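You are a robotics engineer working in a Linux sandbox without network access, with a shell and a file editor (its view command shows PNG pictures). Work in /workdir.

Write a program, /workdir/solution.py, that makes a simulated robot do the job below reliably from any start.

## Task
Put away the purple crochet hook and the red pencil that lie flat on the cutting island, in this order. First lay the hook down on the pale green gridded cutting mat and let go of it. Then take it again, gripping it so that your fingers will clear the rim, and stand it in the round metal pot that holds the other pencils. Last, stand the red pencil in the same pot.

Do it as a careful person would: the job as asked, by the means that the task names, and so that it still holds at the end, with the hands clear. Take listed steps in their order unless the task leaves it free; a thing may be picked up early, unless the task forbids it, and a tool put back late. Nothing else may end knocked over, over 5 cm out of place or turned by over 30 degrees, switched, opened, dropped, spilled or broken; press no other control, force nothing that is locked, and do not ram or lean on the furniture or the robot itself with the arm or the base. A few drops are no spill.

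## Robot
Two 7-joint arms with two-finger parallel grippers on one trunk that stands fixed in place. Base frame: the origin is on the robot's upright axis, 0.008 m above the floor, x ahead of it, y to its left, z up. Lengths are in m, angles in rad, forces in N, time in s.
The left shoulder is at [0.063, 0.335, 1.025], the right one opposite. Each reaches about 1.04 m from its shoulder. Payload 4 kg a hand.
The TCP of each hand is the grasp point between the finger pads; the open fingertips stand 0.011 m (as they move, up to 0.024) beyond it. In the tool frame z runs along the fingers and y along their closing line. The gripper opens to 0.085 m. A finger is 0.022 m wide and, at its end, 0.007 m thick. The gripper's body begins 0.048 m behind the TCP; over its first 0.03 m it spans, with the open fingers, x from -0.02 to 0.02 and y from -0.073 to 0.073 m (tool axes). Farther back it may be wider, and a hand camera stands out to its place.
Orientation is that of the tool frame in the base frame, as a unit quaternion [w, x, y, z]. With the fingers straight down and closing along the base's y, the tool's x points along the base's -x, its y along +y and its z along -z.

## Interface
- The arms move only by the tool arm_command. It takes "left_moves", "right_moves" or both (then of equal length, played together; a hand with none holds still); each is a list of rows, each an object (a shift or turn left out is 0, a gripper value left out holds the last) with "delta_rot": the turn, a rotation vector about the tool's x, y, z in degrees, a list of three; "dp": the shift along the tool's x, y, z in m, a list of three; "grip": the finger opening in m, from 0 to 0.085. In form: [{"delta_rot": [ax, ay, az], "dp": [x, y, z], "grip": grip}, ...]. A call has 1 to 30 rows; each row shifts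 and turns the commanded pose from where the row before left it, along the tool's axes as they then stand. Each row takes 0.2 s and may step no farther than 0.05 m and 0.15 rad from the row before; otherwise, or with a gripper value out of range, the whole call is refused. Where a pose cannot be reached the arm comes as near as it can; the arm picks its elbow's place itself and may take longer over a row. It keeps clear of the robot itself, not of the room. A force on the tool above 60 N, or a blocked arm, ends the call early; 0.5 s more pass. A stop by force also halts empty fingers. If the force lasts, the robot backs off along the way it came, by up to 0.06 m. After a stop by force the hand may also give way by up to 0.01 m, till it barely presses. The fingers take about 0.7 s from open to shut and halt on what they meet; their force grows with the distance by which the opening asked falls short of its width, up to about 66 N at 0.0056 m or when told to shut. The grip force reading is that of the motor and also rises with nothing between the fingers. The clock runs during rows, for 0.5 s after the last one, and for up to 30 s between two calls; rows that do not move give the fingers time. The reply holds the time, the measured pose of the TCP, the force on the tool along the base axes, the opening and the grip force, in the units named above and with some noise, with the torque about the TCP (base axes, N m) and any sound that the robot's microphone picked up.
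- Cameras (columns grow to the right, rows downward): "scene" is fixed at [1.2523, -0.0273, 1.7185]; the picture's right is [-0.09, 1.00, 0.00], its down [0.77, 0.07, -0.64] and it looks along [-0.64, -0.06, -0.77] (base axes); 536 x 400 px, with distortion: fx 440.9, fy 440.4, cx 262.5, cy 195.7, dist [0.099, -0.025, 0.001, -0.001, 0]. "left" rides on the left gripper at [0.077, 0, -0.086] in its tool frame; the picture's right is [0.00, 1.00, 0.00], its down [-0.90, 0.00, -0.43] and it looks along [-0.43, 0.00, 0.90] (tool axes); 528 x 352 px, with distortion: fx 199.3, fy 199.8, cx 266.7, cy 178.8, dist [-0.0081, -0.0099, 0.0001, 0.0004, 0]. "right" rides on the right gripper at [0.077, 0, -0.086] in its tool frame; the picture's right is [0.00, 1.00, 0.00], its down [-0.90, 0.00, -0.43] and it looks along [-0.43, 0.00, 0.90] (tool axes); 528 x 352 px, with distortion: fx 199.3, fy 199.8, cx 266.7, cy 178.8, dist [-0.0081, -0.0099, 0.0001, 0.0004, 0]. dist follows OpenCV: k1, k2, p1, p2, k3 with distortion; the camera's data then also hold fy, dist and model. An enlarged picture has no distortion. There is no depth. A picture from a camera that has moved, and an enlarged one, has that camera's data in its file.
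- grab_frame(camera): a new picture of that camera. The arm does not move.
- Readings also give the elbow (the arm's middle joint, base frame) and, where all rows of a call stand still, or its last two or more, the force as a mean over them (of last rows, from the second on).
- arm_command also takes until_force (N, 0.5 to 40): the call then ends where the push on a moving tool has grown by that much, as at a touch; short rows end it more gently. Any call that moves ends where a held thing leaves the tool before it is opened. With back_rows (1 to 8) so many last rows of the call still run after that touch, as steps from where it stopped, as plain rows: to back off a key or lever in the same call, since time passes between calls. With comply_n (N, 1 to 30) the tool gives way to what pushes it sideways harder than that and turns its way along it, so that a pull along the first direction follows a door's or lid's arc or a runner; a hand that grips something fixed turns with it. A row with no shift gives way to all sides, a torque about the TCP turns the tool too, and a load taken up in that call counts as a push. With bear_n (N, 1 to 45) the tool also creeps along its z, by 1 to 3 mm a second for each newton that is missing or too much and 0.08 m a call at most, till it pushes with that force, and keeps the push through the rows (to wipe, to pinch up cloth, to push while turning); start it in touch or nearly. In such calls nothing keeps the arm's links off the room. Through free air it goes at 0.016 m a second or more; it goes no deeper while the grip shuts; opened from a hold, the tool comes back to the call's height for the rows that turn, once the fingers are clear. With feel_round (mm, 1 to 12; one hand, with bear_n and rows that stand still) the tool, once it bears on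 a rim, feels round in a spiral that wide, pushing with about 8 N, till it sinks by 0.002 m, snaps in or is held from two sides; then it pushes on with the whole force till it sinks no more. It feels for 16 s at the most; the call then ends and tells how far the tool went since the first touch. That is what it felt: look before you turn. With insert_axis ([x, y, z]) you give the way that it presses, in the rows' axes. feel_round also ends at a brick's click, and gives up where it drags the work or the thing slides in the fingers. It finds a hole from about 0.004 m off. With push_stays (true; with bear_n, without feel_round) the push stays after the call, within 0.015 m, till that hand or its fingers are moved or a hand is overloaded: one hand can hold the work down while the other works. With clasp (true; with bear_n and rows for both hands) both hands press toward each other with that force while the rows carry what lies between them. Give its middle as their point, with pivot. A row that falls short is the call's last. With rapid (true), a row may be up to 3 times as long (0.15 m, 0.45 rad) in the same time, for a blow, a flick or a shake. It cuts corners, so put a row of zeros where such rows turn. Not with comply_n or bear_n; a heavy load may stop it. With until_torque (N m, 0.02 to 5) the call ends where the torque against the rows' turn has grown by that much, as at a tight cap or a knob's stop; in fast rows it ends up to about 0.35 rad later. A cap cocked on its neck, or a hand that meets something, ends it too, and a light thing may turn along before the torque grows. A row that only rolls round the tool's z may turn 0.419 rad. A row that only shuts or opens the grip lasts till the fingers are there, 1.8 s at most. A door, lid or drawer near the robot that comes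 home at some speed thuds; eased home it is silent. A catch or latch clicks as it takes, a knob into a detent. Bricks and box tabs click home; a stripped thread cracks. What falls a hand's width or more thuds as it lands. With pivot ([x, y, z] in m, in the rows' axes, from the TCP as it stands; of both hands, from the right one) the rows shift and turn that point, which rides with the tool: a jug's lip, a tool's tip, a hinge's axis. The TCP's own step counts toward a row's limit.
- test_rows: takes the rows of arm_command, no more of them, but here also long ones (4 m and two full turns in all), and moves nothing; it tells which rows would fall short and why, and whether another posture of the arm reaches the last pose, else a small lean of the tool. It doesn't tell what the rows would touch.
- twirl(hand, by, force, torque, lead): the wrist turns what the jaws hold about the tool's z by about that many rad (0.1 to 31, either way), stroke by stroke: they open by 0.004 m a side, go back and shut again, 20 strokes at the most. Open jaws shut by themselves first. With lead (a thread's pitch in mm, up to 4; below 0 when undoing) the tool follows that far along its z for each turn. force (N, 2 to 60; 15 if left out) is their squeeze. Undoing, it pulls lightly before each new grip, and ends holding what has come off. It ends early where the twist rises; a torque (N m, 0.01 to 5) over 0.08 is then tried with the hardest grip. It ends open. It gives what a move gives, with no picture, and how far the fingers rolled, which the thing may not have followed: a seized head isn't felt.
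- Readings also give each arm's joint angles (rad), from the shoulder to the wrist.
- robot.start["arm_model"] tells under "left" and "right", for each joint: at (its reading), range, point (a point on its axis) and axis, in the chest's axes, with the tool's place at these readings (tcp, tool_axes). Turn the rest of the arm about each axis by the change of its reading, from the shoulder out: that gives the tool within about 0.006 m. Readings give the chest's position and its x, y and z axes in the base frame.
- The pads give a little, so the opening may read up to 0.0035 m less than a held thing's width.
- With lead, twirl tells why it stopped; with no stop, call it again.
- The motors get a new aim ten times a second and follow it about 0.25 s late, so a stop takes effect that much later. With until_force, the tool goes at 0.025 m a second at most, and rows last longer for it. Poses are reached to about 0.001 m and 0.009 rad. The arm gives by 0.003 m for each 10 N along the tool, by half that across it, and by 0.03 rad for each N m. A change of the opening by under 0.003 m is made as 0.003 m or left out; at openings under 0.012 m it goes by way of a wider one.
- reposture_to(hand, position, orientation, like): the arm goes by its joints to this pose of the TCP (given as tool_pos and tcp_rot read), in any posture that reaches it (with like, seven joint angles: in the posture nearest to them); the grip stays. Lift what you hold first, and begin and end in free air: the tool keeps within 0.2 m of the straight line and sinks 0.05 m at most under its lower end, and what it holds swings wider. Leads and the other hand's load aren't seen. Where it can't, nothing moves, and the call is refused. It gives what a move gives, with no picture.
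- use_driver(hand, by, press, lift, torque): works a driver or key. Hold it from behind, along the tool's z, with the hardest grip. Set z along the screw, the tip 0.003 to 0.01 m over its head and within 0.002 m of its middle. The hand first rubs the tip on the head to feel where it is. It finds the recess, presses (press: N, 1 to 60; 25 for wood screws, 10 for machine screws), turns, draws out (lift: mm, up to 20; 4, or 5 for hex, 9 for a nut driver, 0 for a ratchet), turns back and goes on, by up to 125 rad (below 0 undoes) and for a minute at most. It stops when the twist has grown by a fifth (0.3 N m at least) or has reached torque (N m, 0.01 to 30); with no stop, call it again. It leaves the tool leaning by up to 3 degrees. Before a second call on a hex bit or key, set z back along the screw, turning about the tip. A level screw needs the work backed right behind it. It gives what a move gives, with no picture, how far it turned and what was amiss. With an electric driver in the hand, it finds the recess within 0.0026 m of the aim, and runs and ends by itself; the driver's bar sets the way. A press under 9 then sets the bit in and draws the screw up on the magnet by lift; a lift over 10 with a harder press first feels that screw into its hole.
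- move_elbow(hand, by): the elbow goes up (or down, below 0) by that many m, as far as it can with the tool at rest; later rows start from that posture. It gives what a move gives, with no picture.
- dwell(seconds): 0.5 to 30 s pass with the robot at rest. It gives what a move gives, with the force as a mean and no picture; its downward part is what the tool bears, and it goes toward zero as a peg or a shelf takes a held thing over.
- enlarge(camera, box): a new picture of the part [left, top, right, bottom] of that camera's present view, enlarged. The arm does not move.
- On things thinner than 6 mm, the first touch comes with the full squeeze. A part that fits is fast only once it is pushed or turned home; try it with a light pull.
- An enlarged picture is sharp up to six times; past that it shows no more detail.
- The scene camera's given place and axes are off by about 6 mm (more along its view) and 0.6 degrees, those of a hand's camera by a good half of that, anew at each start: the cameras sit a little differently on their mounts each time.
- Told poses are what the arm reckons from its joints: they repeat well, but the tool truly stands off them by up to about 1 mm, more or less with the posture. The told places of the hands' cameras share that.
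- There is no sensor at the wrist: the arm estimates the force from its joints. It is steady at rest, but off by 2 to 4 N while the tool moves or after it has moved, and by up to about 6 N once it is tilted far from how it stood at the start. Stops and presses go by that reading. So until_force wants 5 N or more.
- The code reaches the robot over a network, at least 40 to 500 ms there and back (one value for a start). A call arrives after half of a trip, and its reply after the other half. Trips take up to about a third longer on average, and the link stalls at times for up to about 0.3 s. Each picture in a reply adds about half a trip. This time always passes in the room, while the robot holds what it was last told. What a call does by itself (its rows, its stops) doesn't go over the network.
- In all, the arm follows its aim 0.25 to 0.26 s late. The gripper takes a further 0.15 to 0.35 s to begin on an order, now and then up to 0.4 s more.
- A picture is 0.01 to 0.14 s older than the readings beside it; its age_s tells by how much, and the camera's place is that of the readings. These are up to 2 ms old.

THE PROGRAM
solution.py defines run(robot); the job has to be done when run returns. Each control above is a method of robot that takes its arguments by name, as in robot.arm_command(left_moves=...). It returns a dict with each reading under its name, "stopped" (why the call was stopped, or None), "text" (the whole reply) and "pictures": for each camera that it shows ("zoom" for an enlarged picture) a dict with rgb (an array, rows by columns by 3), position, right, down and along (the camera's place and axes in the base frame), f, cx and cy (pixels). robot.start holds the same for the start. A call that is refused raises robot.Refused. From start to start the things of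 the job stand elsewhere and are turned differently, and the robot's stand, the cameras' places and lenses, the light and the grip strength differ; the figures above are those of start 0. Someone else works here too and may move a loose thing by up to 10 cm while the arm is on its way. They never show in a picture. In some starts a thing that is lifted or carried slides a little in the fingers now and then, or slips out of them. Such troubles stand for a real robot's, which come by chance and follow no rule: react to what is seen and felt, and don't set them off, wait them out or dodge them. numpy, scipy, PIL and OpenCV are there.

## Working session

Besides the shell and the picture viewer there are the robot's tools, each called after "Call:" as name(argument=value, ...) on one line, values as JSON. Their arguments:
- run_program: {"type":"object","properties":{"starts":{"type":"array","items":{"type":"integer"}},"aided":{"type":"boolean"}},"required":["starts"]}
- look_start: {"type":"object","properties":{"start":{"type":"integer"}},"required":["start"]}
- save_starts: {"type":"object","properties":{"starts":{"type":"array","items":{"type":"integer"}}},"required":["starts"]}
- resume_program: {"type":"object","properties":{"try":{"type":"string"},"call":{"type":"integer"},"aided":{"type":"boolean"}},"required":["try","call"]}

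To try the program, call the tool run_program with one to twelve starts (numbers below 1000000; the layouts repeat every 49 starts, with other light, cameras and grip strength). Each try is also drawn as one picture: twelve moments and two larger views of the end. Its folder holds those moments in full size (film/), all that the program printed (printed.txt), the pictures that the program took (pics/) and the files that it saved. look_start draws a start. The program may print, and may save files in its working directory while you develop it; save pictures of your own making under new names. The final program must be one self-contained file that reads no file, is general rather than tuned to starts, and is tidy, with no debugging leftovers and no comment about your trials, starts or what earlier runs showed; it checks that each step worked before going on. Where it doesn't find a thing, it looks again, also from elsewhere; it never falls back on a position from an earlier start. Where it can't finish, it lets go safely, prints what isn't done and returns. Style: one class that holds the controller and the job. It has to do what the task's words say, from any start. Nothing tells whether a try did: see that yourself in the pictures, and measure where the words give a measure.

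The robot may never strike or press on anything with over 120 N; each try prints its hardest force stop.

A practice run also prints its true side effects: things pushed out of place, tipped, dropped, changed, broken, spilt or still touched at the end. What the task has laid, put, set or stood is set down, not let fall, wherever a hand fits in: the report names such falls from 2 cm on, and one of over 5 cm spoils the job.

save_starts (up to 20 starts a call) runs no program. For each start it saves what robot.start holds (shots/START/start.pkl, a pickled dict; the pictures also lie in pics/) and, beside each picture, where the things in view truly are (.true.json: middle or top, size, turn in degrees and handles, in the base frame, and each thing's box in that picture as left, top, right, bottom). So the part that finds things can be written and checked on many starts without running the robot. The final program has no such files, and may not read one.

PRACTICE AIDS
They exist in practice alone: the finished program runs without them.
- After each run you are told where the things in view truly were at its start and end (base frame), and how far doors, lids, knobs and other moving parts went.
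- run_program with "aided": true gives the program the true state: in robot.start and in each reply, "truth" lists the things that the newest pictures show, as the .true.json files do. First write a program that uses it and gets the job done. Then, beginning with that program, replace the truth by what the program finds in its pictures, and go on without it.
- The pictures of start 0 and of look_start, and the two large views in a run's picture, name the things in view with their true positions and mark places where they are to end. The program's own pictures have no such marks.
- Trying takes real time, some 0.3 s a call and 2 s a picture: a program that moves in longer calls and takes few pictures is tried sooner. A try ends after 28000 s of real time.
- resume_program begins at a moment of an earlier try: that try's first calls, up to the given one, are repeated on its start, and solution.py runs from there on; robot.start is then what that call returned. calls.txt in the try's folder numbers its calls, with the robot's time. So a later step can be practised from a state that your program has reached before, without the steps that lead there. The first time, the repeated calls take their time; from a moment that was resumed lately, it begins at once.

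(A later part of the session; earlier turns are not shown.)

```bash
cd /workdir && ls && wc -l src/*.py && cat build.sh && cat src/a_head.py src/b_move.py
```

```text
__pycache__
build.sh
dev
pics
runs
shots
solution.py
src
src_old
src_v2
src_v3
src_v4
start0
view
  170 src/a_head.py
  137 src/b_move.py
  452 src/c_see.py
  208 src/d_plan.py
  297 src/e_steps.py
 1264 total
#!/bin/bash
cd /workdir
cat src/a_head.py src/b_move.py src/c_see.py src/d_plan.py src/e_steps.py > solution.py
if [ "$1" != final ]; then cat dev/debug.py >> solution.py; fi
python3 -m py_compile solution.py && wc -l solution.py
"""Put away a crochet hook and a red pencil.

The hand cameras survey the island. The hook is laid on the bare cutting mat,
taken again by the end of its handle with the hand leaning far over, swung
upright and set down in the pencil pot; the pencil follows the same way. A rod
that lies so that its end can't be taken is first laid down another way round.
"""
from collections import namedtuple
from contextlib import suppress
from itertools import product

import cv2
import numpy as np
from scipy import ndimage
from scipy.spatial import cKDTree
from scipy.spatial.transform import Rotation

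# A rod's length, the length, width and height of its coloured body from the butt on, the width
# of the neck beyond that, and how far from the butt it can be gripped.
Rod = namedtuple("Rod", "length body width height neck reaches")
# A grasp: the hand, the rod, the pinched point in the tool frame, its distance from the butt,
# the turn of the camera's side from the rod's way (0 or pi), and the hand's lean along the rod.
Grasp = namedtuple("Grasp", "hand name point reach turn pitch")
# A picture in log colour, the pixels that the own gripper doesn't hide, and the camera matrix.
View = namedtuple("View", "image valid matrix")

RODS = {"hook": Rod(0.146, 0.090, 0.012, 0.011, 0.006, (0.014, 0.03, 0.05, 0.072, 0.135)),
        "pencil": Rod(0.160, 0.145, 0.009, 0.008, 0.006, (0.014, 0.04, 0.075, 0.11, 0.141))}
POT_RADIUS, POT_HEIGHT, POT_FLOOR, PENCIL_TOPS = 0.052, 0.120, 0.004, 0.195
MAT_THICKNESS, RIM_MARGIN = 0.003, 0.006

HANDS = {"left": 1, "right": -1}
UP = np.array([0.0, 0.0, 1.0])
CAMERA = np.array([0.077, 0.0, -0.086])
UPPER_ARM, FOREARM, WRIST = 0.421, 0.314, 0.309
USUAL_POSTURE = [0.0, 0.0, 0.0, 1.3, 0.0, 1.3, 0.0]
ELBOW_SWIVELS = np.radians([0, -50, 45, 90])[:, None]
FINGERTIP, HALF_FINGER, WIDE_OPEN = 0.024, 0.011, 0.085
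EYE_HEIGHT, LONGEST_SPAN = 1.34, 0.729
HOVER, PLAY, PAD_LIFT = 0.035, 0.016, 0.001
STEP_COST, WORST_COST, MOST_STEPS, MOST_TROUBLES = 7.0, 400.0, 60, 18

# The map of the work area in front of the robot.
MAP_CORNER, MAP_SHAPE, CELL = np.array([0.2, -0.7]), (260, 350), 0.004


class Trouble(Exception):
    """A step did not work out. Its weight is how much of the job's patience that uses up."""

    def __init__(self, reason, weight=1):
        super().__init__(reason)
        self.weight = weight


def way(heading):
    """The level unit vectors of headings."""
    return np.stack([np.cos(heading), np.sin(heading), np.zeros_like(heading, float)], -1)


def bearing(vector):
    return np.arctan2(vector[..., 1], vector[..., 0])


def wrap(angle):
    return (angle + np.pi) % (2 * np.pi) - np.pi


def norm(vector):
    return np.linalg.norm(vector, axis=-1)


def dot(a, b):
    return np.sum(a * b, -1)


def excess(value, start, scale):
    """A cost that sets in where value passes start and is 1 one scale farther on."""
    return np.maximum((value - start) / scale, 0) ** 2


def middle(values):
    """The median along the first axis of the values that are known."""
    return np.ma.median(np.ma.masked_invalid(values), axis=0).filled(np.nan)


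def tool_axes(angles):
    """Tool axes, as columns, for heading, pitch and roll. The camera's side faces the heading,
    the fingers swing that way by pitch from straight down, and the hand leans left by roll."""
    heading, pitch, roll = angles[..., 0], angles[..., 1:2], angles[..., 2:]
    ahead, top = way(heading), np.cos(roll) * UP + np.sin(roll) * way(heading + np.pi / 2)
    x, z = np.cos(pitch) * ahead + np.sin(pitch) * top, np.sin(pitch) * ahead - np.cos(pitch) * top
    return np.stack([x, np.cross(z, x), z], -1)


def tool_pose(tcp, axes):
    """Poses: the place of the TCP followed by heading, pitch and roll."""
    heading = bearing(axes[..., 1]) + np.pi / 2
    pitch = np.arctan2(dot(axes[..., 2], way(heading)), dot(axes[..., 0], way(heading)))
    return np.concatenate([tcp, np.stack([heading, pitch, np.arcsin(axes[..., 2, 1])], -1)], -1)


def camera_pose(eye, heading, pitch):
    """The pose that puts a hand's camera at a place."""
    angles = np.array([heading, pitch, 0.0])
    return np.r_[eye - tool_axes(angles) @ CAMERA, angles]


def raised(poses, height):
    return poses + np.array([0, 0, height, 0, 0, 0])


def tipping(heading, angle):
    """Rotation matrices that tip what is upright by an angle toward a heading."""
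    turns = np.asarray(angle)[..., None] * way(heading + np.pi / 2)
    return Rotation.from_rotvec(turns.reshape(-1, 3)).as_matrix().reshape(*turns.shape, 3)


def rod_in_hand(grasp):
    """The butt and the direction of a held rod in the tool frame."""
    axis = np.cos(grasp.turn) * np.array([np.cos(grasp.pitch), 0, np.sin(grasp.pitch)])
    return grasp.point - grasp.reach * axis, axis


def thickness(grasp):
    rod = RODS[grasp.name]
    return rod.width if grasp.reach < rod.body else rod.neck


def along_rod(place, distances):
    """Points on a rod whose place is its butt followed by its heading and its slope."""
    ahead = np.cos(place[4]) * way(place[3]) + np.sin(place[4]) * UP
    return place[:3] + np.asarray(distances)[..., None] * ahead


def project(matrix, points):
    seen = points @ matrix[:, :3].T + matrix[:, 3]
    return seen[..., :2] / np.maximum(seen[..., 2:], 1e-6)


def sample(image, pixels):
    """The values of an image at a two-dimensional array of pixels; zero outside it."""
    pixels = np.clip(pixels, -9, 9999).astype(np.float32)
    return cv2.remap(image, pixels[..., 0], pixels[..., 1], cv2.INTER_LINEAR)


def disc(radius):
    return cv2.getStructuringElement(cv2.MORPH_ELLIPSE, (2 * radius + 1, 2 * radius + 1))


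def hand_spheres(opening):
    """Spheres (x, y, z, radius) in the tool frame that fill out the gripper and the wrist."""
    back = np.sqrt(0.0572 ** 2 - (opening / 2 - 0.005) ** 2) - 0.0572
    pad, spheres = opening / 2, []
    joint, knuckle = np.array([pad + 0.026, back - 0.028]), np.array([0.054 + 0.1 * opening, 1.5 * back - 0.064])
    for side, face in product((-1, 1), (-1, 1)):
        spheres += [(face * 0.007, side * (pad + 0.0035), back + 0.020, 0.0045),
                    (face * 0.005, side * (pad + 0.007), back + 0.010, 0.0075),
                    (face * 0.005, side * (pad + 0.007), back - 0.003, 0.0075),
                    (face * 0.006, side * joint[0], joint[1], 0.008)]
        spheres += [(face * 0.012, side * ((pad + 0.009) * (1 - t) + 0.013 * t),
                     (back - 0.019) * (1 - t) - 0.077 * t, 0.008) for t in (0, 0.3, 0.6)]
    for side in (-1, 1):
        spheres += [(0, side * y, z, 0.013) for y, z in ((joint + knuckle) / 2, knuckle, (0.04, -0.08))]
        spheres += [(0, side * 0.014, -0.088, 0.028), (0.06, side * 0.024, -0.16, 0.026)]
    spheres += [(0, 0, -0.11, 0.039), (0, 0, -0.135, 0.04), (-0.043, 0, -0.097, 0.019), (-0.043, 0, -0.116, 0.019),
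                (0.084, 0, -0.10, 0.024), (0.055, 0, -0.112, 0.014), (0, 0, -WRIST, 0.058)]
    spheres += [(0, 0, z, 0.046) for z in (-0.165, -0.2, -0.235, -0.27)]
    return np.array(spheres)




class Job:
    """The controller and the job."""

    def __init__(self, robot):
        self.robot, self.reading, self.random = robot, robot.start, np.random.default_rng(0)
        chest, model = np.array(robot.start["chest position"]), robot.start["arm_model"]
        self.shoulders = {hand: chest + np.array(model[hand]["point"][0]) * [1, 1, 0] for hand in HANDS}
        self.mount = {hand: np.zeros(3) for hand in HANDS}
        self.top = self.relief = self.field = self.mat = self.bare = self.free = self.astray = None
        self.pot = self.glimpse = self.stems = self.taken = self.held = self.spots = self.outlook = None
        self.lying, self.last_seen, self.standing, self.missed, self.felt = {}, {}, set(), [], []
        self.awaits_mat, self.laid, self.inspected = {"hook"}, set(), False

    # ------------------------------------------------------------------ moving

    def frame(self, hand, reading=None):
        """The place and the axes of a tool."""
        reading = reading or self.reading
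        turn = Rotation.from_quat(np.roll(reading[hand + "_tcp_rot"], -1))
        return np.array(reading[hand + "_tool_pos"]), turn.as_matrix()

    def pose(self, hand):
        return self.unwound(hand, tool_pose(*self.frame(hand)))

    def opening(self, hand):
        return self.reading[hand + "_grip_width"]

    def span(self, hand, poses):
        """From the shoulder to the wrist."""
        return poses[..., :3] - WRIST * tool_axes(poses[..., 3:])[..., 2] - self.shoulders[hand]

    def unwound(self, hand, poses):
        """The same poses, with headings within half a turn of the way the arm points."""
        outward, poses = bearing(self.span(hand, poses)), np.array(poses)
        poses[..., 3] = outward + wrap(poses[..., 3] - outward)
        return poses

    def within_reach(self, hand, poses):
        """The poses, drawn toward the shoulder where the arm is too short for them."""
        span, poses = self.span(hand, poses), np.array(poses)
        poses[..., :3] -= span * np.maximum(1 - LONGEST_SPAN / norm(span), 0)[..., None]
        return poses

    def rows(self, hand, poses, stride, swing):
        """The rows that lead a hand through poses, in steps of at most stride (m) and swing (rad)."""
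        corners = np.vstack([self.pose(hand), self.unwound(hand, poses)])
        moves = np.diff(corners, axis=0)
        sizes = np.maximum(norm(moves[:, :3]) / stride, np.abs(moves[:, 3:]).sum(1) / swing)
        marks = np.r_[0, np.cumsum(sizes + 1e-9)]
        at = np.linspace(0, marks[-1], int(marks[-1]) + 2)
        poses = np.stack([np.interp(at, marks, column) for column in corners.T], -1)
        axes = tool_axes(poses[:, 3:])
        back = axes[:-1].transpose(0, 2, 1)
        shifts = np.einsum("nij,nj->ni", back, np.diff(poses[:, :3], axis=0))
        turns = np.degrees(Rotation.from_matrix(back @ axes[1:]).as_rotvec())
        return [{"dp": shift.tolist(), "delta_rot": turn.tolist()} for shift, turn in zip(shifts, turns)]

    def follow(self, paths, stride=0.03, **options):
        """Lead hands through their poses together. Returns why they were stopped, or None."""
        rows = {hand: self.rows(hand, poses, stride, min(4 * stride, 0.13)) for hand, poses in paths.items()}
        count = max(map(len, rows.values()))
        for first in range(0, count, 30):
            moves = {hand + "_moves": (series + [{}] * count)[first:min(first + 30, count)]
                     for hand, series in rows.items()}
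            self.reading = self.robot.arm_command(**moves, **options)
            if self.reading["stopped"]:
                return self.reading["stopped"]
        return None

    def go(self, hand, poses, stride=0.02, **options):
        """Lead a hand through poses and make sure that it is at the last."""
        goal = np.atleast_2d(poses)[-1]
        for _ in range(2):
            stopped = self.follow({hand: poses}, stride, **options)
            if stopped:
                raise Trouble(stopped)
            miss = self.pose(hand) - self.unwound(hand, goal)
            miss = max(norm(miss[:3]), 0.1 * norm(miss[3:]))
            if not 0.0012 < miss < 0.01:
                break
            poses = goal
        if miss > 0.004:
            self.missed.append((hand, goal))
            raise Trouble(f"the {hand} arm fell short of its goal")

    def travel(self, hand, goal, opening=None):
        """Take a hand to a pose by a clear route, with the other hand out of the way."""
        for other in set(HANDS) - {hand}:
            self.park(other)
        if not self.held:
            self.untangle(hand)
        if opening:
            self.grip(hand, opening)
        self.go_round(hand, goal)

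    def untangle(self, hand):
        """Give an arm whose wrist or shoulder has flipped over its usual posture again, high up."""
        joints = self.reading[hand + "_joint angles"]
        if joints[5] < 0 or abs(joints[0]) > 2.2:
            with suppress(Trouble, self.robot.Refused):
                self.go_round(hand, np.array([0.5, 0.42 * HANDS[hand], EYE_HEIGHT + 0.03, 0, 0.9, 0]))
                self.reading = self.robot.reposture_to(hand=hand, position=self.reading[hand + "_tool_pos"],
                                                       orientation=self.reading[hand + "_tcp_rot"], like=USUAL_POSTURE)

    def park(self, hand):
        rest = camera_pose(np.array([0.38, 0.42 * HANDS[hand], EYE_HEIGHT + 0.02]), 0, 0.2)
        if norm(self.pose(hand) - rest) > 0.03:
            self.go_round(hand, rest)

    def go_round(self, hand, goal):
        for boldness in (1, 1.5, 2):
            route = self.plan_route(hand, goal, boldness)
            verdict = self.robot.test_rows(**{hand + "_moves": self.rows(hand, route, 0.06, 0.35)[:30]})["text"]
            if "every row is in reach" in verdict:
                return self.go(hand, route, 0.03)
            self.debug = verdict
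        self.missed.append((hand, goal))
        raise Trouble(f"the {hand} arm has no way to its goal")

    def grip(self, hand, opening):
        if abs(opening - self.opening(hand)) > 0.002:
            self.reading = self.robot.arm_command(**{hand + "_moves": [{"grip": float(opening)}]})

    def touch(self, hand, height, beyond):
        """Lower a hand gently to a height or somewhat beyond. Returns whether it met something.
        The force reading is rough, so a stop that comes early is put to the test once more."""
        goal = raised(self.pose(hand), height - beyond - self.pose(hand)[2])
        for _ in range(2):
            stopped = self.follow({hand: goal}, 0.0015, until_force=6)
            if stopped and "force" not in stopped:
                raise Trouble(stopped)
            if self.pose(hand)[2] < height + 0.004:
                break
        return bool(stopped) or self.pose(hand)[2] > goal[2] + 0.0025
```

```bash
cd /workdir && cat src/d_plan.py
```

```text
    # ------------------------------------------------------------------ planning

    def map_gaps(self, without=None):
        """Set the field of distances from what lies on the island, leaving one rod out."""
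        relief = self.relief.copy()
        for name, place in self.lying.items():
            line = along_rod(place, np.arange(0, RODS[name].length, 0.001))[:, None]
            strip = line + np.arange(-0.024, 0.025, 0.002)[:, None] * way(place[3] + np.pi / 2)
            if name != without:
                np.maximum.at(relief, self.cells(strip[:, 11:14]), strip[:, 11:14, 2] - self.top + 0.005)
            elif line[..., 2].min() > self.top + 0.02:
                np.minimum.at(relief, self.cells(strip), strip[..., 2] - self.top - 0.014)
        heights = np.arange(0, 0.2, CELL)[:, None, None]
        self.field = (ndimage.distance_transform_edt(heights >= relief) * CELL).astype(np.float32)

    def gaps(self, points, entering):
        """The distances of points from the pot, from what stands in it and from other things.
        The room among the pencils counts as free only for a hand that is entering."""
        height = points[..., 2] - self.top
        level = np.clip(np.rint(height / CELL), 0, len(self.field) - 1).astype(int)
        gaps = self.field[(level, *self.cells(points))] + np.maximum(height - level * CELL, 0)
        if self.pot is not None:
            out = norm(points[..., :2] - self.pot[:2]) - POT_RADIUS
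            if entering:
                gaps = np.minimum(gaps, np.hypot(out, np.maximum(height - POT_HEIGHT, 0)) - RIM_MARGIN)
            else:
                gaps = np.minimum(gaps, np.maximum(out, height - PENCIL_TOPS))
            near = (out < 0.13) & (height < PENCIL_TOPS + 0.12)
            stems = self.stems.query(points[near], distance_upper_bound=0.13)[0] - 0.0045
            gaps[near] = np.minimum(gaps[near], stems)
        return gaps

    @staticmethod
    def spheres(opening, grasp=None):
        """The spheres that fill out a hand and the rod in it."""
        if grasp is None:
            return hand_spheres(opening)
        (butt, axis), rod = rod_in_hand(grasp), RODS[grasp.name]
        along = np.linspace(0.004, rod.length - 0.002, 20)
        radii = np.where(along < rod.body, rod.width, rod.neck) / 2
        return np.vstack([hand_spheres(opening), np.c_[butt + along[:, None] * axis, radii]])

    def cost(self, hand, poses, spheres, room=0.012, floor=-1.0, entering=False):
        """How bad poses are for nearing the arm's limits, or for leaving less than room
        between the arm and other things or a level floor that high over the top."""
        axes, span = tool_axes(poses[..., 3:]), self.span(hand, poses)
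        length = norm(span)
        unit = span / length[..., None]
        along = np.minimum((length ** 2 + UPPER_ARM ** 2 - FOREARM ** 2) / (2 * length), UPPER_ARM)[..., None]
        left = np.sqrt(UPPER_ARM ** 2 - along ** 2) * way(bearing(span) + np.pi / 2)
        forearms = ((along * unit - span)[..., None, :] + np.cos(ELBOW_SWIVELS) * np.cross(unit, left)[..., None, :]
                    + HANDS[hand] * np.sin(ELBOW_SWIVELS) * left[..., None, :])
        bend = np.arccos(np.clip(-dot(forearms[..., 0, :], axes[..., 2]) / norm(forearms[..., 0, :]), -1, 1))
        twist = np.abs(wrap(poses[..., 3] - bearing(span)))
        costs = (excess(length, 0.69, 0.02) + excess(length, LONGEST_SPAN, 0.0004) + excess(-length, -0.38, 0.03)
                 + excess(bend, 1.75, 0.07) + excess(twist, 2.35, 0.12) + (twist / np.pi) ** 2
                 + excess(-norm(span[..., :2]), -0.25, 0.03))
        for side, pose in self.missed:
            apart = norm(poses[..., :3] - pose[:3]) + 0.15 * norm(wrap(poses[..., 3:] - pose[3:]))
            costs = costs + (side == hand) * excess(-apart, -0.08, 0.02)
        fit, shares = costs < WORST_COST, np.array([0.25, 0.5, 0.75, 1.0])
        centres = [poses[fit][:, None, :3] + spheres[:, :3] @ axes[fit].transpose(0, 2, 1)]
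        centres += [self.shoulders[hand] + span[fit][:, None] + share * forearms[fit] for share in shares]
        centres = np.concatenate(centres, 1)
        radii = np.r_[spheres[:, 3], np.repeat(0.05 + 0.015 * shares, len(ELBOW_SWIVELS))]
        gap = (np.minimum(self.gaps(centres, entering), centres[..., 2] - self.top - floor) - radii).min(1, initial=1)
        costs[fit] += excess(-gap, -room, room / 3) + excess(-gap, 0, 0.001)
        return costs

    def plan_route(self, hand, goal, boldness):
        """The poses of a smooth route to a goal that keeps well clear of things, and keeps a held
        rod over the open top in case it slips."""
        ends = np.array([self.pose(hand), self.unwound(hand, goal)])
        held = self.held if self.held and self.held.hand == hand else None
        spheres = self.spheres(self.opening(hand), held)
        t = (1 - np.cos(np.linspace(0, np.pi, 32)))[:, None] / 2
        blend = np.hstack([(1 - t) ** 3, 3 * t * (1 - t) ** 2, 3 * t ** 2 * (1 - t), t ** 3])
        distance = min(norm(ends[1] - ends[0]), 0.3)
        mean = raised(np.array([[0.8, 0.2], [0.2, 0.8]]) @ ends, distance / 4)
        spread = np.array([0.3, 0.3, 0.3, 1.5, 1.2, 0.5]) * distance * boldness
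        for _ in range(7):
            pulls = mean + spread * self.random.normal(size=(120, 2, 6)) * np.sign(np.arange(120))[:, None, None]
            routes = self.within_reach(hand, blend[:, ::3] @ ends + blend[:, 1:3] @ pulls)
            moves = np.diff(routes, axis=1)
            lengths = norm(moves[..., :3]) + 0.1 * norm(moves[..., 3:])
            costs = self.cost(hand, routes[:, 1:], spheres, 0.045, 0.015) + excess(np.abs(routes[:, 1:, 5]), 0, 0.3)
            if held:
                butt, axis = rod_in_hand(held)
                load = routes[:, 1:, :3] + tool_axes(routes[:, 1:, 3:]) @ (butt + 0.07 * axis)
                costs += excess(self.astray[self.cells(load)], 0, 0.02)
            order = np.argsort(dot(lengths, costs + 4))
            mean, spread = pulls[order[:12]].mean(0), 0.7 * pulls[order[:12]].std(0) + 0.3 * spread
        route = routes[order[0]]
        costs = self.cost(hand, route, spheres)
        if costs.max() > max(costs[0], costs[-1]) + 30:
            self.missed.append((hand, goal))
            raise Trouble(f"the {hand} hand has no clear route")
        return route[1:]

    def plan_entry(self, grasp):
        """The cost and the poses of the best way to stand a rod, butt down, in a gap between the pencils."""
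        if grasp.reach < POT_HEIGHT or grasp.pitch < 0.5 or not grasp.turn:
            return np.inf, None
        hand, turns = grasp.hand, np.radians(np.arange(0, 360, 10))
        gap, lean, heading = (a.ravel() for a in np.meshgrid(turns, [0.14, 0.18, 0.22], turns))
        floor = np.r_[self.pot[:2], self.top + POT_FLOOR]
        upright = tool_axes(np.c_[heading, np.tile([grasp.pitch - np.pi / 2, 0], (len(heading), 1))])
        homeward, spheres = bearing(self.shoulders[hand] - floor), self.spheres(thickness(grasp) + PLAY / 2)
        butt = rod_in_hand(grasp)[0]

        def poses(which, slant, out):
            axes = tipping(homeward, slant * out) @ tipping(gap[which], lean[which] * (1 - out)) @ upright[which]
            foot = floor + 0.015 * (1 - out) * way(gap[which]) + out * (PENCIL_TOPS + 0.02) * UP
            return tool_pose(foot - axes @ butt, axes)

        def rate(stances):
            rod = np.linspace(butt, grasp.point, 10) @ tool_axes(stances[..., 3:]).swapaxes(-1, -2)
            crowding = excess(-self.stems.query(stances[..., None, :3] + rod)[0].min(-1), -0.018, 0.004)
            return self.cost(hand, stances, spheres, entering=True) + crowding

        resting = floor + 0.045 * way(gap) + (POT_HEIGHT + 0.01) * UP
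        costs = excess(-self.stems.query(resting)[0], -0.03, 0.007) + excess(-lean, -0.22, 0.065)
        if self.held:
            costs += 0.5 * np.abs(self.unwound(hand, poses(slice(None), 0, 1))[:, 3] - self.pose(hand)[3])
        best = np.argsort(costs + rate(poses(slice(None), 0, 0)))[:60]
        paths = np.stack([np.stack([poses(best, slant, out) for out in np.linspace(1, 0, 15) ** 1.5], 1)
                          for slant in (0, 0.2, 0.4)])
        along = rate(paths)
        costs = costs[best] + along.max(-1) + along.mean(-1)
        return costs.min(), paths[np.unravel_index(np.argmin(costs), costs.shape)]

    @staticmethod
    def grasps(name):
        """The ways to grip a rod that lies flat, with the fingertips just off the ground, in which
        the hand doesn't hide the rod from its camera on the way down."""
        rod, found = RODS[name], []
        pitches = np.radians([-25, -12, 0, 10, 20, 30, 40, 50, 60])
        for hand, reach, turn, pitch in product(HANDS, rod.reaches, (0, np.pi), pitches):
            ahead, up = np.array([np.cos(pitch), 0, np.sin(pitch)]), np.array([np.sin(pitch), 0, -np.cos(pitch)])
            corner = np.array([-HALF_FINGER * np.clip(pitch / 0.3, -1, 1), 0, FINGERTIP])
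            low = HALF_FINGER * abs(np.sin(pitch)) + FINGERTIP * np.cos(pitch) + PAD_LIFT
            point = (corner @ ahead) * ahead + (rod.height / 2 - low) * up
            sight = point + np.cos(turn) * (rod.body / 2 - reach) * ahead - HOVER * up - CAMERA
            if np.arctan2(-sight[0], sight[2]) < 0.96:
                found.append(Grasp(hand, name, point, reach, turn, pitch))
        return found

    @staticmethod
    def poses_at(grasp, places, rolls):
        """The poses in which a grasp has its rod at places, each a butt, a heading and a slope."""
        pitch = grasp.pitch + places[..., 4] * np.cos(grasp.turn)
        angles = np.stack(np.broadcast_arrays(places[..., 3] + grasp.turn, pitch, rolls), -1)
        return np.concatenate([places[..., :3] - tool_axes(angles) @ rod_in_hand(grasp)[0], angles], -1)

    def rate_places(self, grasp, places, laying):
        """The costs of taking a rod from places, or of laying it there, and the best roll for each."""
        rolls = np.radians([0, -10, 10, -20, 20] if laying else [0, -4, 4, -8, 8])
        poses = self.poses_at(grasp, places[:, None], rolls)
        spheres = self.spheres(thickness(grasp) + PLAY, grasp if laying else None)
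        costs = self.cost(grasp.hand, poses, spheres) + excess(np.abs(rolls), 0, 0.15 if laying else 0.04)
        costs += excess(norm(self.span(grasp.hand, raised(poses, HOVER))), LONGEST_SPAN, 0.005)
        costs += excess(np.abs(poses[..., 4] - 0.3), 0.76, 0.02)
        return costs.min(1), rolls[costs.argmin(1)]

    def find_spots(self, name):
        """Places where a rod can lie flat and clear of things, and the cost of each."""
        rod = RODS[name]
        room = sum(ndimage.distance_transform_edt(area) for area in (self.bare, self.free)) * CELL
        centres = MAP_CORNER + CELL * self.random.choice(np.argwhere(room > 0.014), 40000)
        headings = self.random.uniform(-np.pi, np.pi, len(centres))
        ahead = way(headings)[:, :2]
        lines = centres[:, None] + np.linspace(-0.5, 0.5, 21)[:, None] * rod.length * ahead[:, None]
        least = room[self.cells(lines)].min(1)
        order = np.argsort(-least)[:np.sum(least > 0.014)]
        order = order[np.unique(np.rint(np.c_[centres / 0.05, headings / 0.4][order]), axis=0, return_index=True)[1]]
        heights = self.ground(centres[order]) + rod.height / 2
        places = np.c_[(centres - ahead * rod.length / 2)[order], heights, headings[order], 0 * heights]
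        return places, excess(-least[order], -0.035, 0.007)

    def choose_grasp(self, name):
        """The grasp and the roll that lead into the pot at the least cost, by way of the mat where
        that is asked. Also sets the outlook: the cost of going on from each spot."""
        self.map_gaps(name)
        self.spots, crowding = self.find_spots(name)
        grasps = self.grasps(name)
        balance = np.array([((grasp.reach - RODS[name].body / 2) / 0.06) ** 2 + STEP_COST for grasp in grasps])
        take, lay = (np.array([self.rate_places(grasp, self.spots, laying)[0] for grasp in grasps])
                     for laying in (False, True))
        take += balance[:, None]
        holding = np.array([self.plan_entry(grasp)[0] for grasp in grasps])

        def outlook():
            return crowding + (take + holding[:, None]).min(0)

        holding = np.minimum(holding, (lay + outlook()).min(1, initial=np.inf))
        self.outlook = outlook()
        if name in self.awaits_mat:
            on_mat = self.mat[self.cells(self.spots)]
            holding = (lay + self.outlook)[:, on_mat].min(1, initial=np.inf)
            self.outlook = np.where(on_mat, self.outlook, outlook())
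        holding = np.minimum(holding, (lay + self.outlook).min(1, initial=np.inf))
        costs, rolls = np.array([self.rate_places(grasp, self.lying[name][None], False) for grasp in grasps])[..., 0].T
        best = np.argmin(costs + balance + holding)
        self.debug = costs[best], holding[best]
        if costs[best] + holding[best] > WORST_COST:
            raise Trouble(f"there is no safe way to take the {name}")
        return grasps[best], rolls[best]
```

```bash
cd /workdir && cat src/e_steps.py
```

```text
    # ------------------------------------------------------------------ looking round

    def survey(self):
        """Map the island from above with both hands and find the pot and the rods."""
        if self.field is None:
            self.follow({hand: raised(self.pose(hand), max(EYE_HEIGHT - 0.11 - self.pose(hand)[2], 0))
                         for hand in HANDS})
        stations = [(0.43, 0.24), (0.55, 0.28), (0.67, 0.24), (0.63, 0.10), (0.47, 0.09), (0.36, 0.14)]
        if self.field is not None:
            stations = list(stations + self.random.uniform([-0.03, 0], [0.01, 0.06], (len(stations), 2)))
        shots = {hand: [] for hand in HANDS}
        for hand in HANDS:
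            if self.field is not None:
                self.park(hand)
            self.grip(hand, WIDE_OPEN)
        for pair in zip(stations, stations[::-1]):
            stopped = self.follow({hand: camera_pose(np.array([x, side * y, EYE_HEIGHT]), 0, x)
                                   for (hand, side), (x, y) in zip(HANDS.items(), pair)})
            if stopped:
                raise Trouble(stopped)
            for hand in HANDS:
                shots[hand].append(self.snap(hand, [64, 0, 464, 267]))
        for hand in HANDS:
            if not self.mount[hand].any():
                self.calibrate(hand, shots[hand])
        views = {hand: [self.view(hand, *shot) for shot in series] for hand, series in shots.items()}
        self.digest(views)

    def digest(self, views):
        mosaic, plain = self.map_surfaces(views, self.map_heights(views))
        views = views["left"] + views["right"]
        self.pot = self.find_pot(views)
        if self.pot is None:
            raise Trouble("the pot was not found")
        cells = self.level_grid(MAP_CORNER, MAP_SHAPE, CELL, self.top)
        self.relief[(norm(cells - self.pot) < POT_RADIUS + 0.025) & (self.relief > 0.07)] = 0
        self.relief[norm(cells - self.pot) < POT_RADIUS + 0.008] = 0
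        self.lying = {name: self.find_rod(name, views) for name in set(RODS) - self.standing}
        self.lying = {name: place for name, place in self.lying.items() if place is not None}
        self.map_free_top(plain & (norm(cells - self.pot) > POT_RADIUS + 0.02))
        self.tidy_relief(mosaic)
        self.map_gaps()
        self.set_stems([])
        self.inspected = False

    def set_stems(self, stems):
        """Note what stands in the pot. Where nothing is known, there may be pencils all round."""
        ring = way(np.radians(np.arange(0, 360, 10)))
        stems = stems or zip(self.pot + 0.024 * ring, self.pot + POT_RADIUS * ring + PENCIL_TOPS * UP)
        self.stems = cKDTree(np.vstack([np.linspace(foot, top, 80) for foot, top in stems]))

    def look_round(self, place, half, bottom, top):
        """Views of a block round a place from four sides above it, by the nearer hand."""
        hand = self.held.hand if self.held else min(HANDS, key=lambda h: norm(place[:3] - self.shoulders[h]))
        heading, views = bearing(place[:3] - self.shoulders[hand]), []
        far = norm(place[:2] - self.shoulders[hand][:2])
        back, pitch = max(far - 0.7, 0), 0.6 + 1.5 * max(far - 0.7, 0)
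        for ahead, left in ((-0.1, 0), (-0.05, 0.06), (0, 0), (-0.05, -0.06)):
            eye = np.r_[place[:2], EYE_HEIGHT] + (ahead - back) * way(heading) + left * way(heading + np.pi / 2)
            pose = self.within_reach(hand, camera_pose(eye, heading, pitch))
            if views:
                self.go(hand, pose, 0.03)
            else:
                self.travel(hand, pose)
                if not self.held:
                    self.grip(hand, WIDE_OPEN)
            views.append(self.look_at(hand, self.block(place, half, self.top + bottom, self.top + top)))
        return views

    def glimpse_pot(self):
        """Where the scene camera sees the pot; not a number if it doesn't."""
        rim = self.top + POT_HEIGHT
        pot = self.find_pot([self.look_at("scene", self.block(self.pot, 0.16, rim, rim))], self.pot)
        return np.full(3, np.nan) if pot is None else pot

    def inspect_pot(self):
        """Find the pot's place exactly, its pencils, and which of the rods stand in it."""
        self.glimpse = self.glimpse_pot()
        for half in (0.062, 0.17, 0.062):
            views = self.look_round(self.pot, half, POT_HEIGHT - 0.02, POT_HEIGHT + 0.05)
            pot = self.find_pot(views, self.pot)
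            if pot is None:
                continue
            shift, self.pot = norm(pot - self.pot), pot
            if half < 0.1 and shift < 0.015:
                rods = {name: self.find_standing(name, views) for name in RODS
                        if name not in self.lying and not (self.held and self.held.name == name)}
                self.standing = {name for name in rods if rods[name]}
                self.set_stems(self.find_pencils(views) + [rods[name] for name in self.standing])
                self.inspected = True
                return
        self.pot = None
        raise Trouble("the pot is no longer where it was")

    def locate(self, name):
        """Look for a rod round where it was last, then in the pot, then all over the island."""
        place = self.last_seen.pop(name, None)
        if place is not None:
            place = self.find_rod(name, self.look_round(place, 0.2, 0, 0.03), place)
        if place is not None and norm(along_rod(place, RODS[name].length / 2)[:2] - self.pot[:2]) > POT_RADIUS:
            self.lying[name] = place
            return
        self.inspect_pot()
        if name not in self.standing:
            self.survey()
            if name not in self.lying:
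                raise Trouble(f"the {name} was not found", weight=4)

    def lose(self, name, near):
        """Forget where a rod is, except roughly."""
        self.lying.pop(name, None)
        self.held, self.last_seen[name] = None, near[:3]

    # ------------------------------------------------------------------ the steps

    def hover(self, hand, pose, *heights):
        return self.within_reach(hand, np.array([raised(pose, height) for height in heights]))

    def check_hold(self):
        if self.opening(self.held.hand) < 0.003:
            raise Trouble(f"the {self.held.name} has slipped out")

    def feel_top(self, hand):
        """Correct the height of the top, and of all that is on it, by fingertips that rest on the ground."""
        tcp, axes = self.frame(hand)
        shift = tcp[2] - np.abs(axes[2]) @ [HALF_FINGER, self.opening(hand) / 2 + 0.007, FINGERTIP] - self.ground(tcp)
        if -0.012 < shift < 0.007:
            self.felt.append(self.top + shift)
            shift = np.median(self.felt) - self.top
            self.top += shift
            for places in (self.pot, self.spots, *self.lying.values()):
                places[..., 2] += shift

    def confirm(self, hand, name):
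        """Make sure from a hovering hand that a rod lies about where it should, and note just where."""
        rod, place = RODS[name], self.lying[name]
        ends = along_rod(place, [-0.03, rod.length + 0.02])
        view = self.look_at(hand, np.vstack([self.block(end, 0.025, end[2], end[2]) for end in ends]))
        fit = self.fit_rod(name, self.without_pot(view), np.r_[along_rod(place, rod.body / 2), place[3:]])
        seen = fit and np.r_[along_rod(fit[0], -rod.body / 2), fit[0][3:]]
        self.debug = fit and (seen, fit[1], fit[2])
        if not fit or fit[1] < 0.45 or norm(seen[:2] - place[:2]) > 0.012 or abs(seen[3] - place[3]) > 0.1:
            self.lose(name, ends.mean(0))
            raise Trouble(f"the {name} is not where it was expected")
        self.lying[name] = seen
        return seen

    def pick(self, name):
        """Grip a rod that lies flat and lift it a little."""
        grasp, roll = self.choose_grasp(name)
        hand, planned = grasp.hand, self.poses_at(grasp, self.lying[name], roll)
        self.travel(hand, self.hover(hand, planned, HOVER)[0], thickness(grasp) + PLAY)
        self.missed.append((hand, planned))
        place = self.confirm(hand, name)
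        goal = self.poses_at(grasp, place, roll)
        self.lose(name, along_rod(place, RODS[name].length / 2))
        self.go(hand, self.hover(hand, goal, HOVER - 0.01, 0.011), 0.01)
        if self.touch(hand, goal[2], 0.015 if place[4] == 0 else 0.003):
            self.feel_top(hand)
            self.go(hand, raised(self.pose(hand), PAD_LIFT - 0.8 * PLAY * abs(np.sin(roll))))
        if self.pose(hand)[2] > goal[2] + 0.008:
            raise Trouble(f"something keeps the hand from the {name}")
        self.grip(hand, 0)
        if not 0.003 < self.opening(hand) < RODS[name].width + 0.003:
            raise Trouble(f"the grip missed the {name}")
        self.held = self.taken = grasp
        self.missed.pop()
        self.go(hand, self.hover(hand, self.pose(hand), HOVER), 0.01)

    def lay(self, spot, roll):
        """Lay the held rod down at a spot and let go of it."""
        hand, name, goal = self.held.hand, self.held.name, self.poses_at(self.taken, spot, roll)
        self.travel(hand, self.hover(hand, goal, HOVER)[0])
        self.check_hold()
        self.go(hand, self.hover(hand, goal, HOVER - 0.01, 0.012), 0.01)
        if not self.touch(hand, goal[2], 0.010):
            raise Trouble(f"there is nothing to lay the {name} on")
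        self.go(hand, raised(self.pose(hand), PAD_LIFT + PLAY / 2 * abs(np.sin(roll))))
        self.grip(hand, self.opening(hand) + PLAY)
        self.held, self.lying[name] = None, spot
        self.laid.add(name)
        self.go(hand, self.hover(hand, self.pose(hand), HOVER), 0.01)
        self.confirm(hand, name)

    def stand(self, path):
        """Lead the held rod into the pot, set it down and let go of it."""
        hand, name = self.held.hand, self.held.name
        self.travel(hand, path[0])
        if norm(self.glimpse_pot() - self.glimpse) > 0.015:
            self.inspected = False
            raise Trouble("the pot has been moved")
        seen = self.measure_hold()
        self.check_hold()
        if seen is None:
            return self.put_down(False)
        if abs(seen.pitch - self.held.pitch) > 0.05:
            self.held = seen
            raise Trouble(f"the {name} has turned in the fingers")
        self.missed.append((hand, path[-1]))
        self.inspected = False
        try:
            self.go(hand, np.vstack([path[:-4], raised(path[-1], 0.02)]), 0.005, until_force=10)
            if self.touch(hand, path[-1, 2], 0.004):
                self.go(hand, raised(self.pose(hand), 2 * PAD_LIFT))
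            if self.pose(hand)[2] > path[-1, 2] + 0.014:
                raise Trouble(f"something keeps the {name} from the floor of the pot")
            self.grip(hand, self.opening(hand) + PLAY / 2)
            self.lose(name, self.pot)
            self.missed.pop()
        finally:
            passed = 1 + np.sum(path[1:, 2] > self.pose(hand)[2] + 0.005)
            self.follow({hand: path[:passed][::-1]}, 0.008)

    def put_down(self, into_pot):
        """Take the held rod into the pot, or else to the spot from which it goes there best."""
        self.check_hold()
        cost, path = self.plan_entry(self.held) if into_pot else (np.inf, None)
        costs, rolls = self.rate_places(self.taken, self.spots, True)
        best = np.argmin(costs + self.outlook)
        if cost < costs[best] + self.outlook[best]:
            self.stand(path)
        else:
            self.lay(self.spots[best], rolls[best])

    def recover(self):
        """After trouble, note a rod that was lost and take low hands up from the top."""
        if self.held and self.opening(self.held.hand) < 0.003:
            self.lose(self.held.name, self.pose(self.held.hand))
        for hand in HANDS:
            pose = self.pose(hand)
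            if not self.held and self.opening(hand) < 0.015:
                self.grip(hand, self.opening(hand) + PLAY)
            if self.top and pose[2] < self.top + 0.05:
                self.follow({hand: self.hover(hand, pose, HOVER)}, 0.01)

    def advance(self, name):
        """Take the next step toward having a rod stand in the pot."""
        if self.pot is not None and not self.inspected:
            self.inspect_pot()
        elif self.held:
            self.put_down(self.inspected and self.held.name not in self.awaits_mat)
        elif self.pot is None:
            self.survey()
        elif name not in self.lying:
            self.locate(name)
        else:
            if name in self.laid and self.mat[self.cells(along_rod(self.lying[name], [0, RODS[name].length]))].all():
                self.awaits_mat.discard(name)
            self.pick(name)

    def attempt(self, step, *arguments):
        """Take a step, and recover if it goes wrong. Returns the weight of the trouble, if any."""
        try:
            step(*arguments)
            return 0
        except (Trouble, self.robot.Refused) as trouble:
            print(trouble)
            with suppress(Trouble, self.robot.Refused):
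                self.recover()
            return getattr(trouble, "weight", 1)

    def let_go(self):
        """Set down what is still held."""
        for _ in range(3):
            if self.held:
                self.attempt(self.put_down, False)
        if self.held:
            hand = self.held.hand
            self.attempt(self.touch, hand, self.top, 0)
            self.grip(hand, self.opening(hand) + PLAY)
            self.held = None
            self.attempt(self.recover)

    def put_away(self, name):
        """Work at a rod until it is seen to stand in the pot, or there is no hope left of that."""
        troubles = 0
        for _ in range(MOST_STEPS):
            troubles += self.attempt(self.advance, name)
            if name in self.standing or troubles >= MOST_TROUBLES:
                break
        self.let_go()

    def run(self):
        for name in RODS:
            self.put_away(name)
        if self.field is not None:
            for hand in HANDS:
                self.attempt(self.park, hand)
        for name in self.awaits_mat:
            print(f"Not done: the {name} was not laid on the cutting mat.")
        for name in sorted(set(RODS) - self.standing):
            print(f"Not done: the {name} does not stand in the pot.")


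def run(robot):
    Job(robot).run()
```

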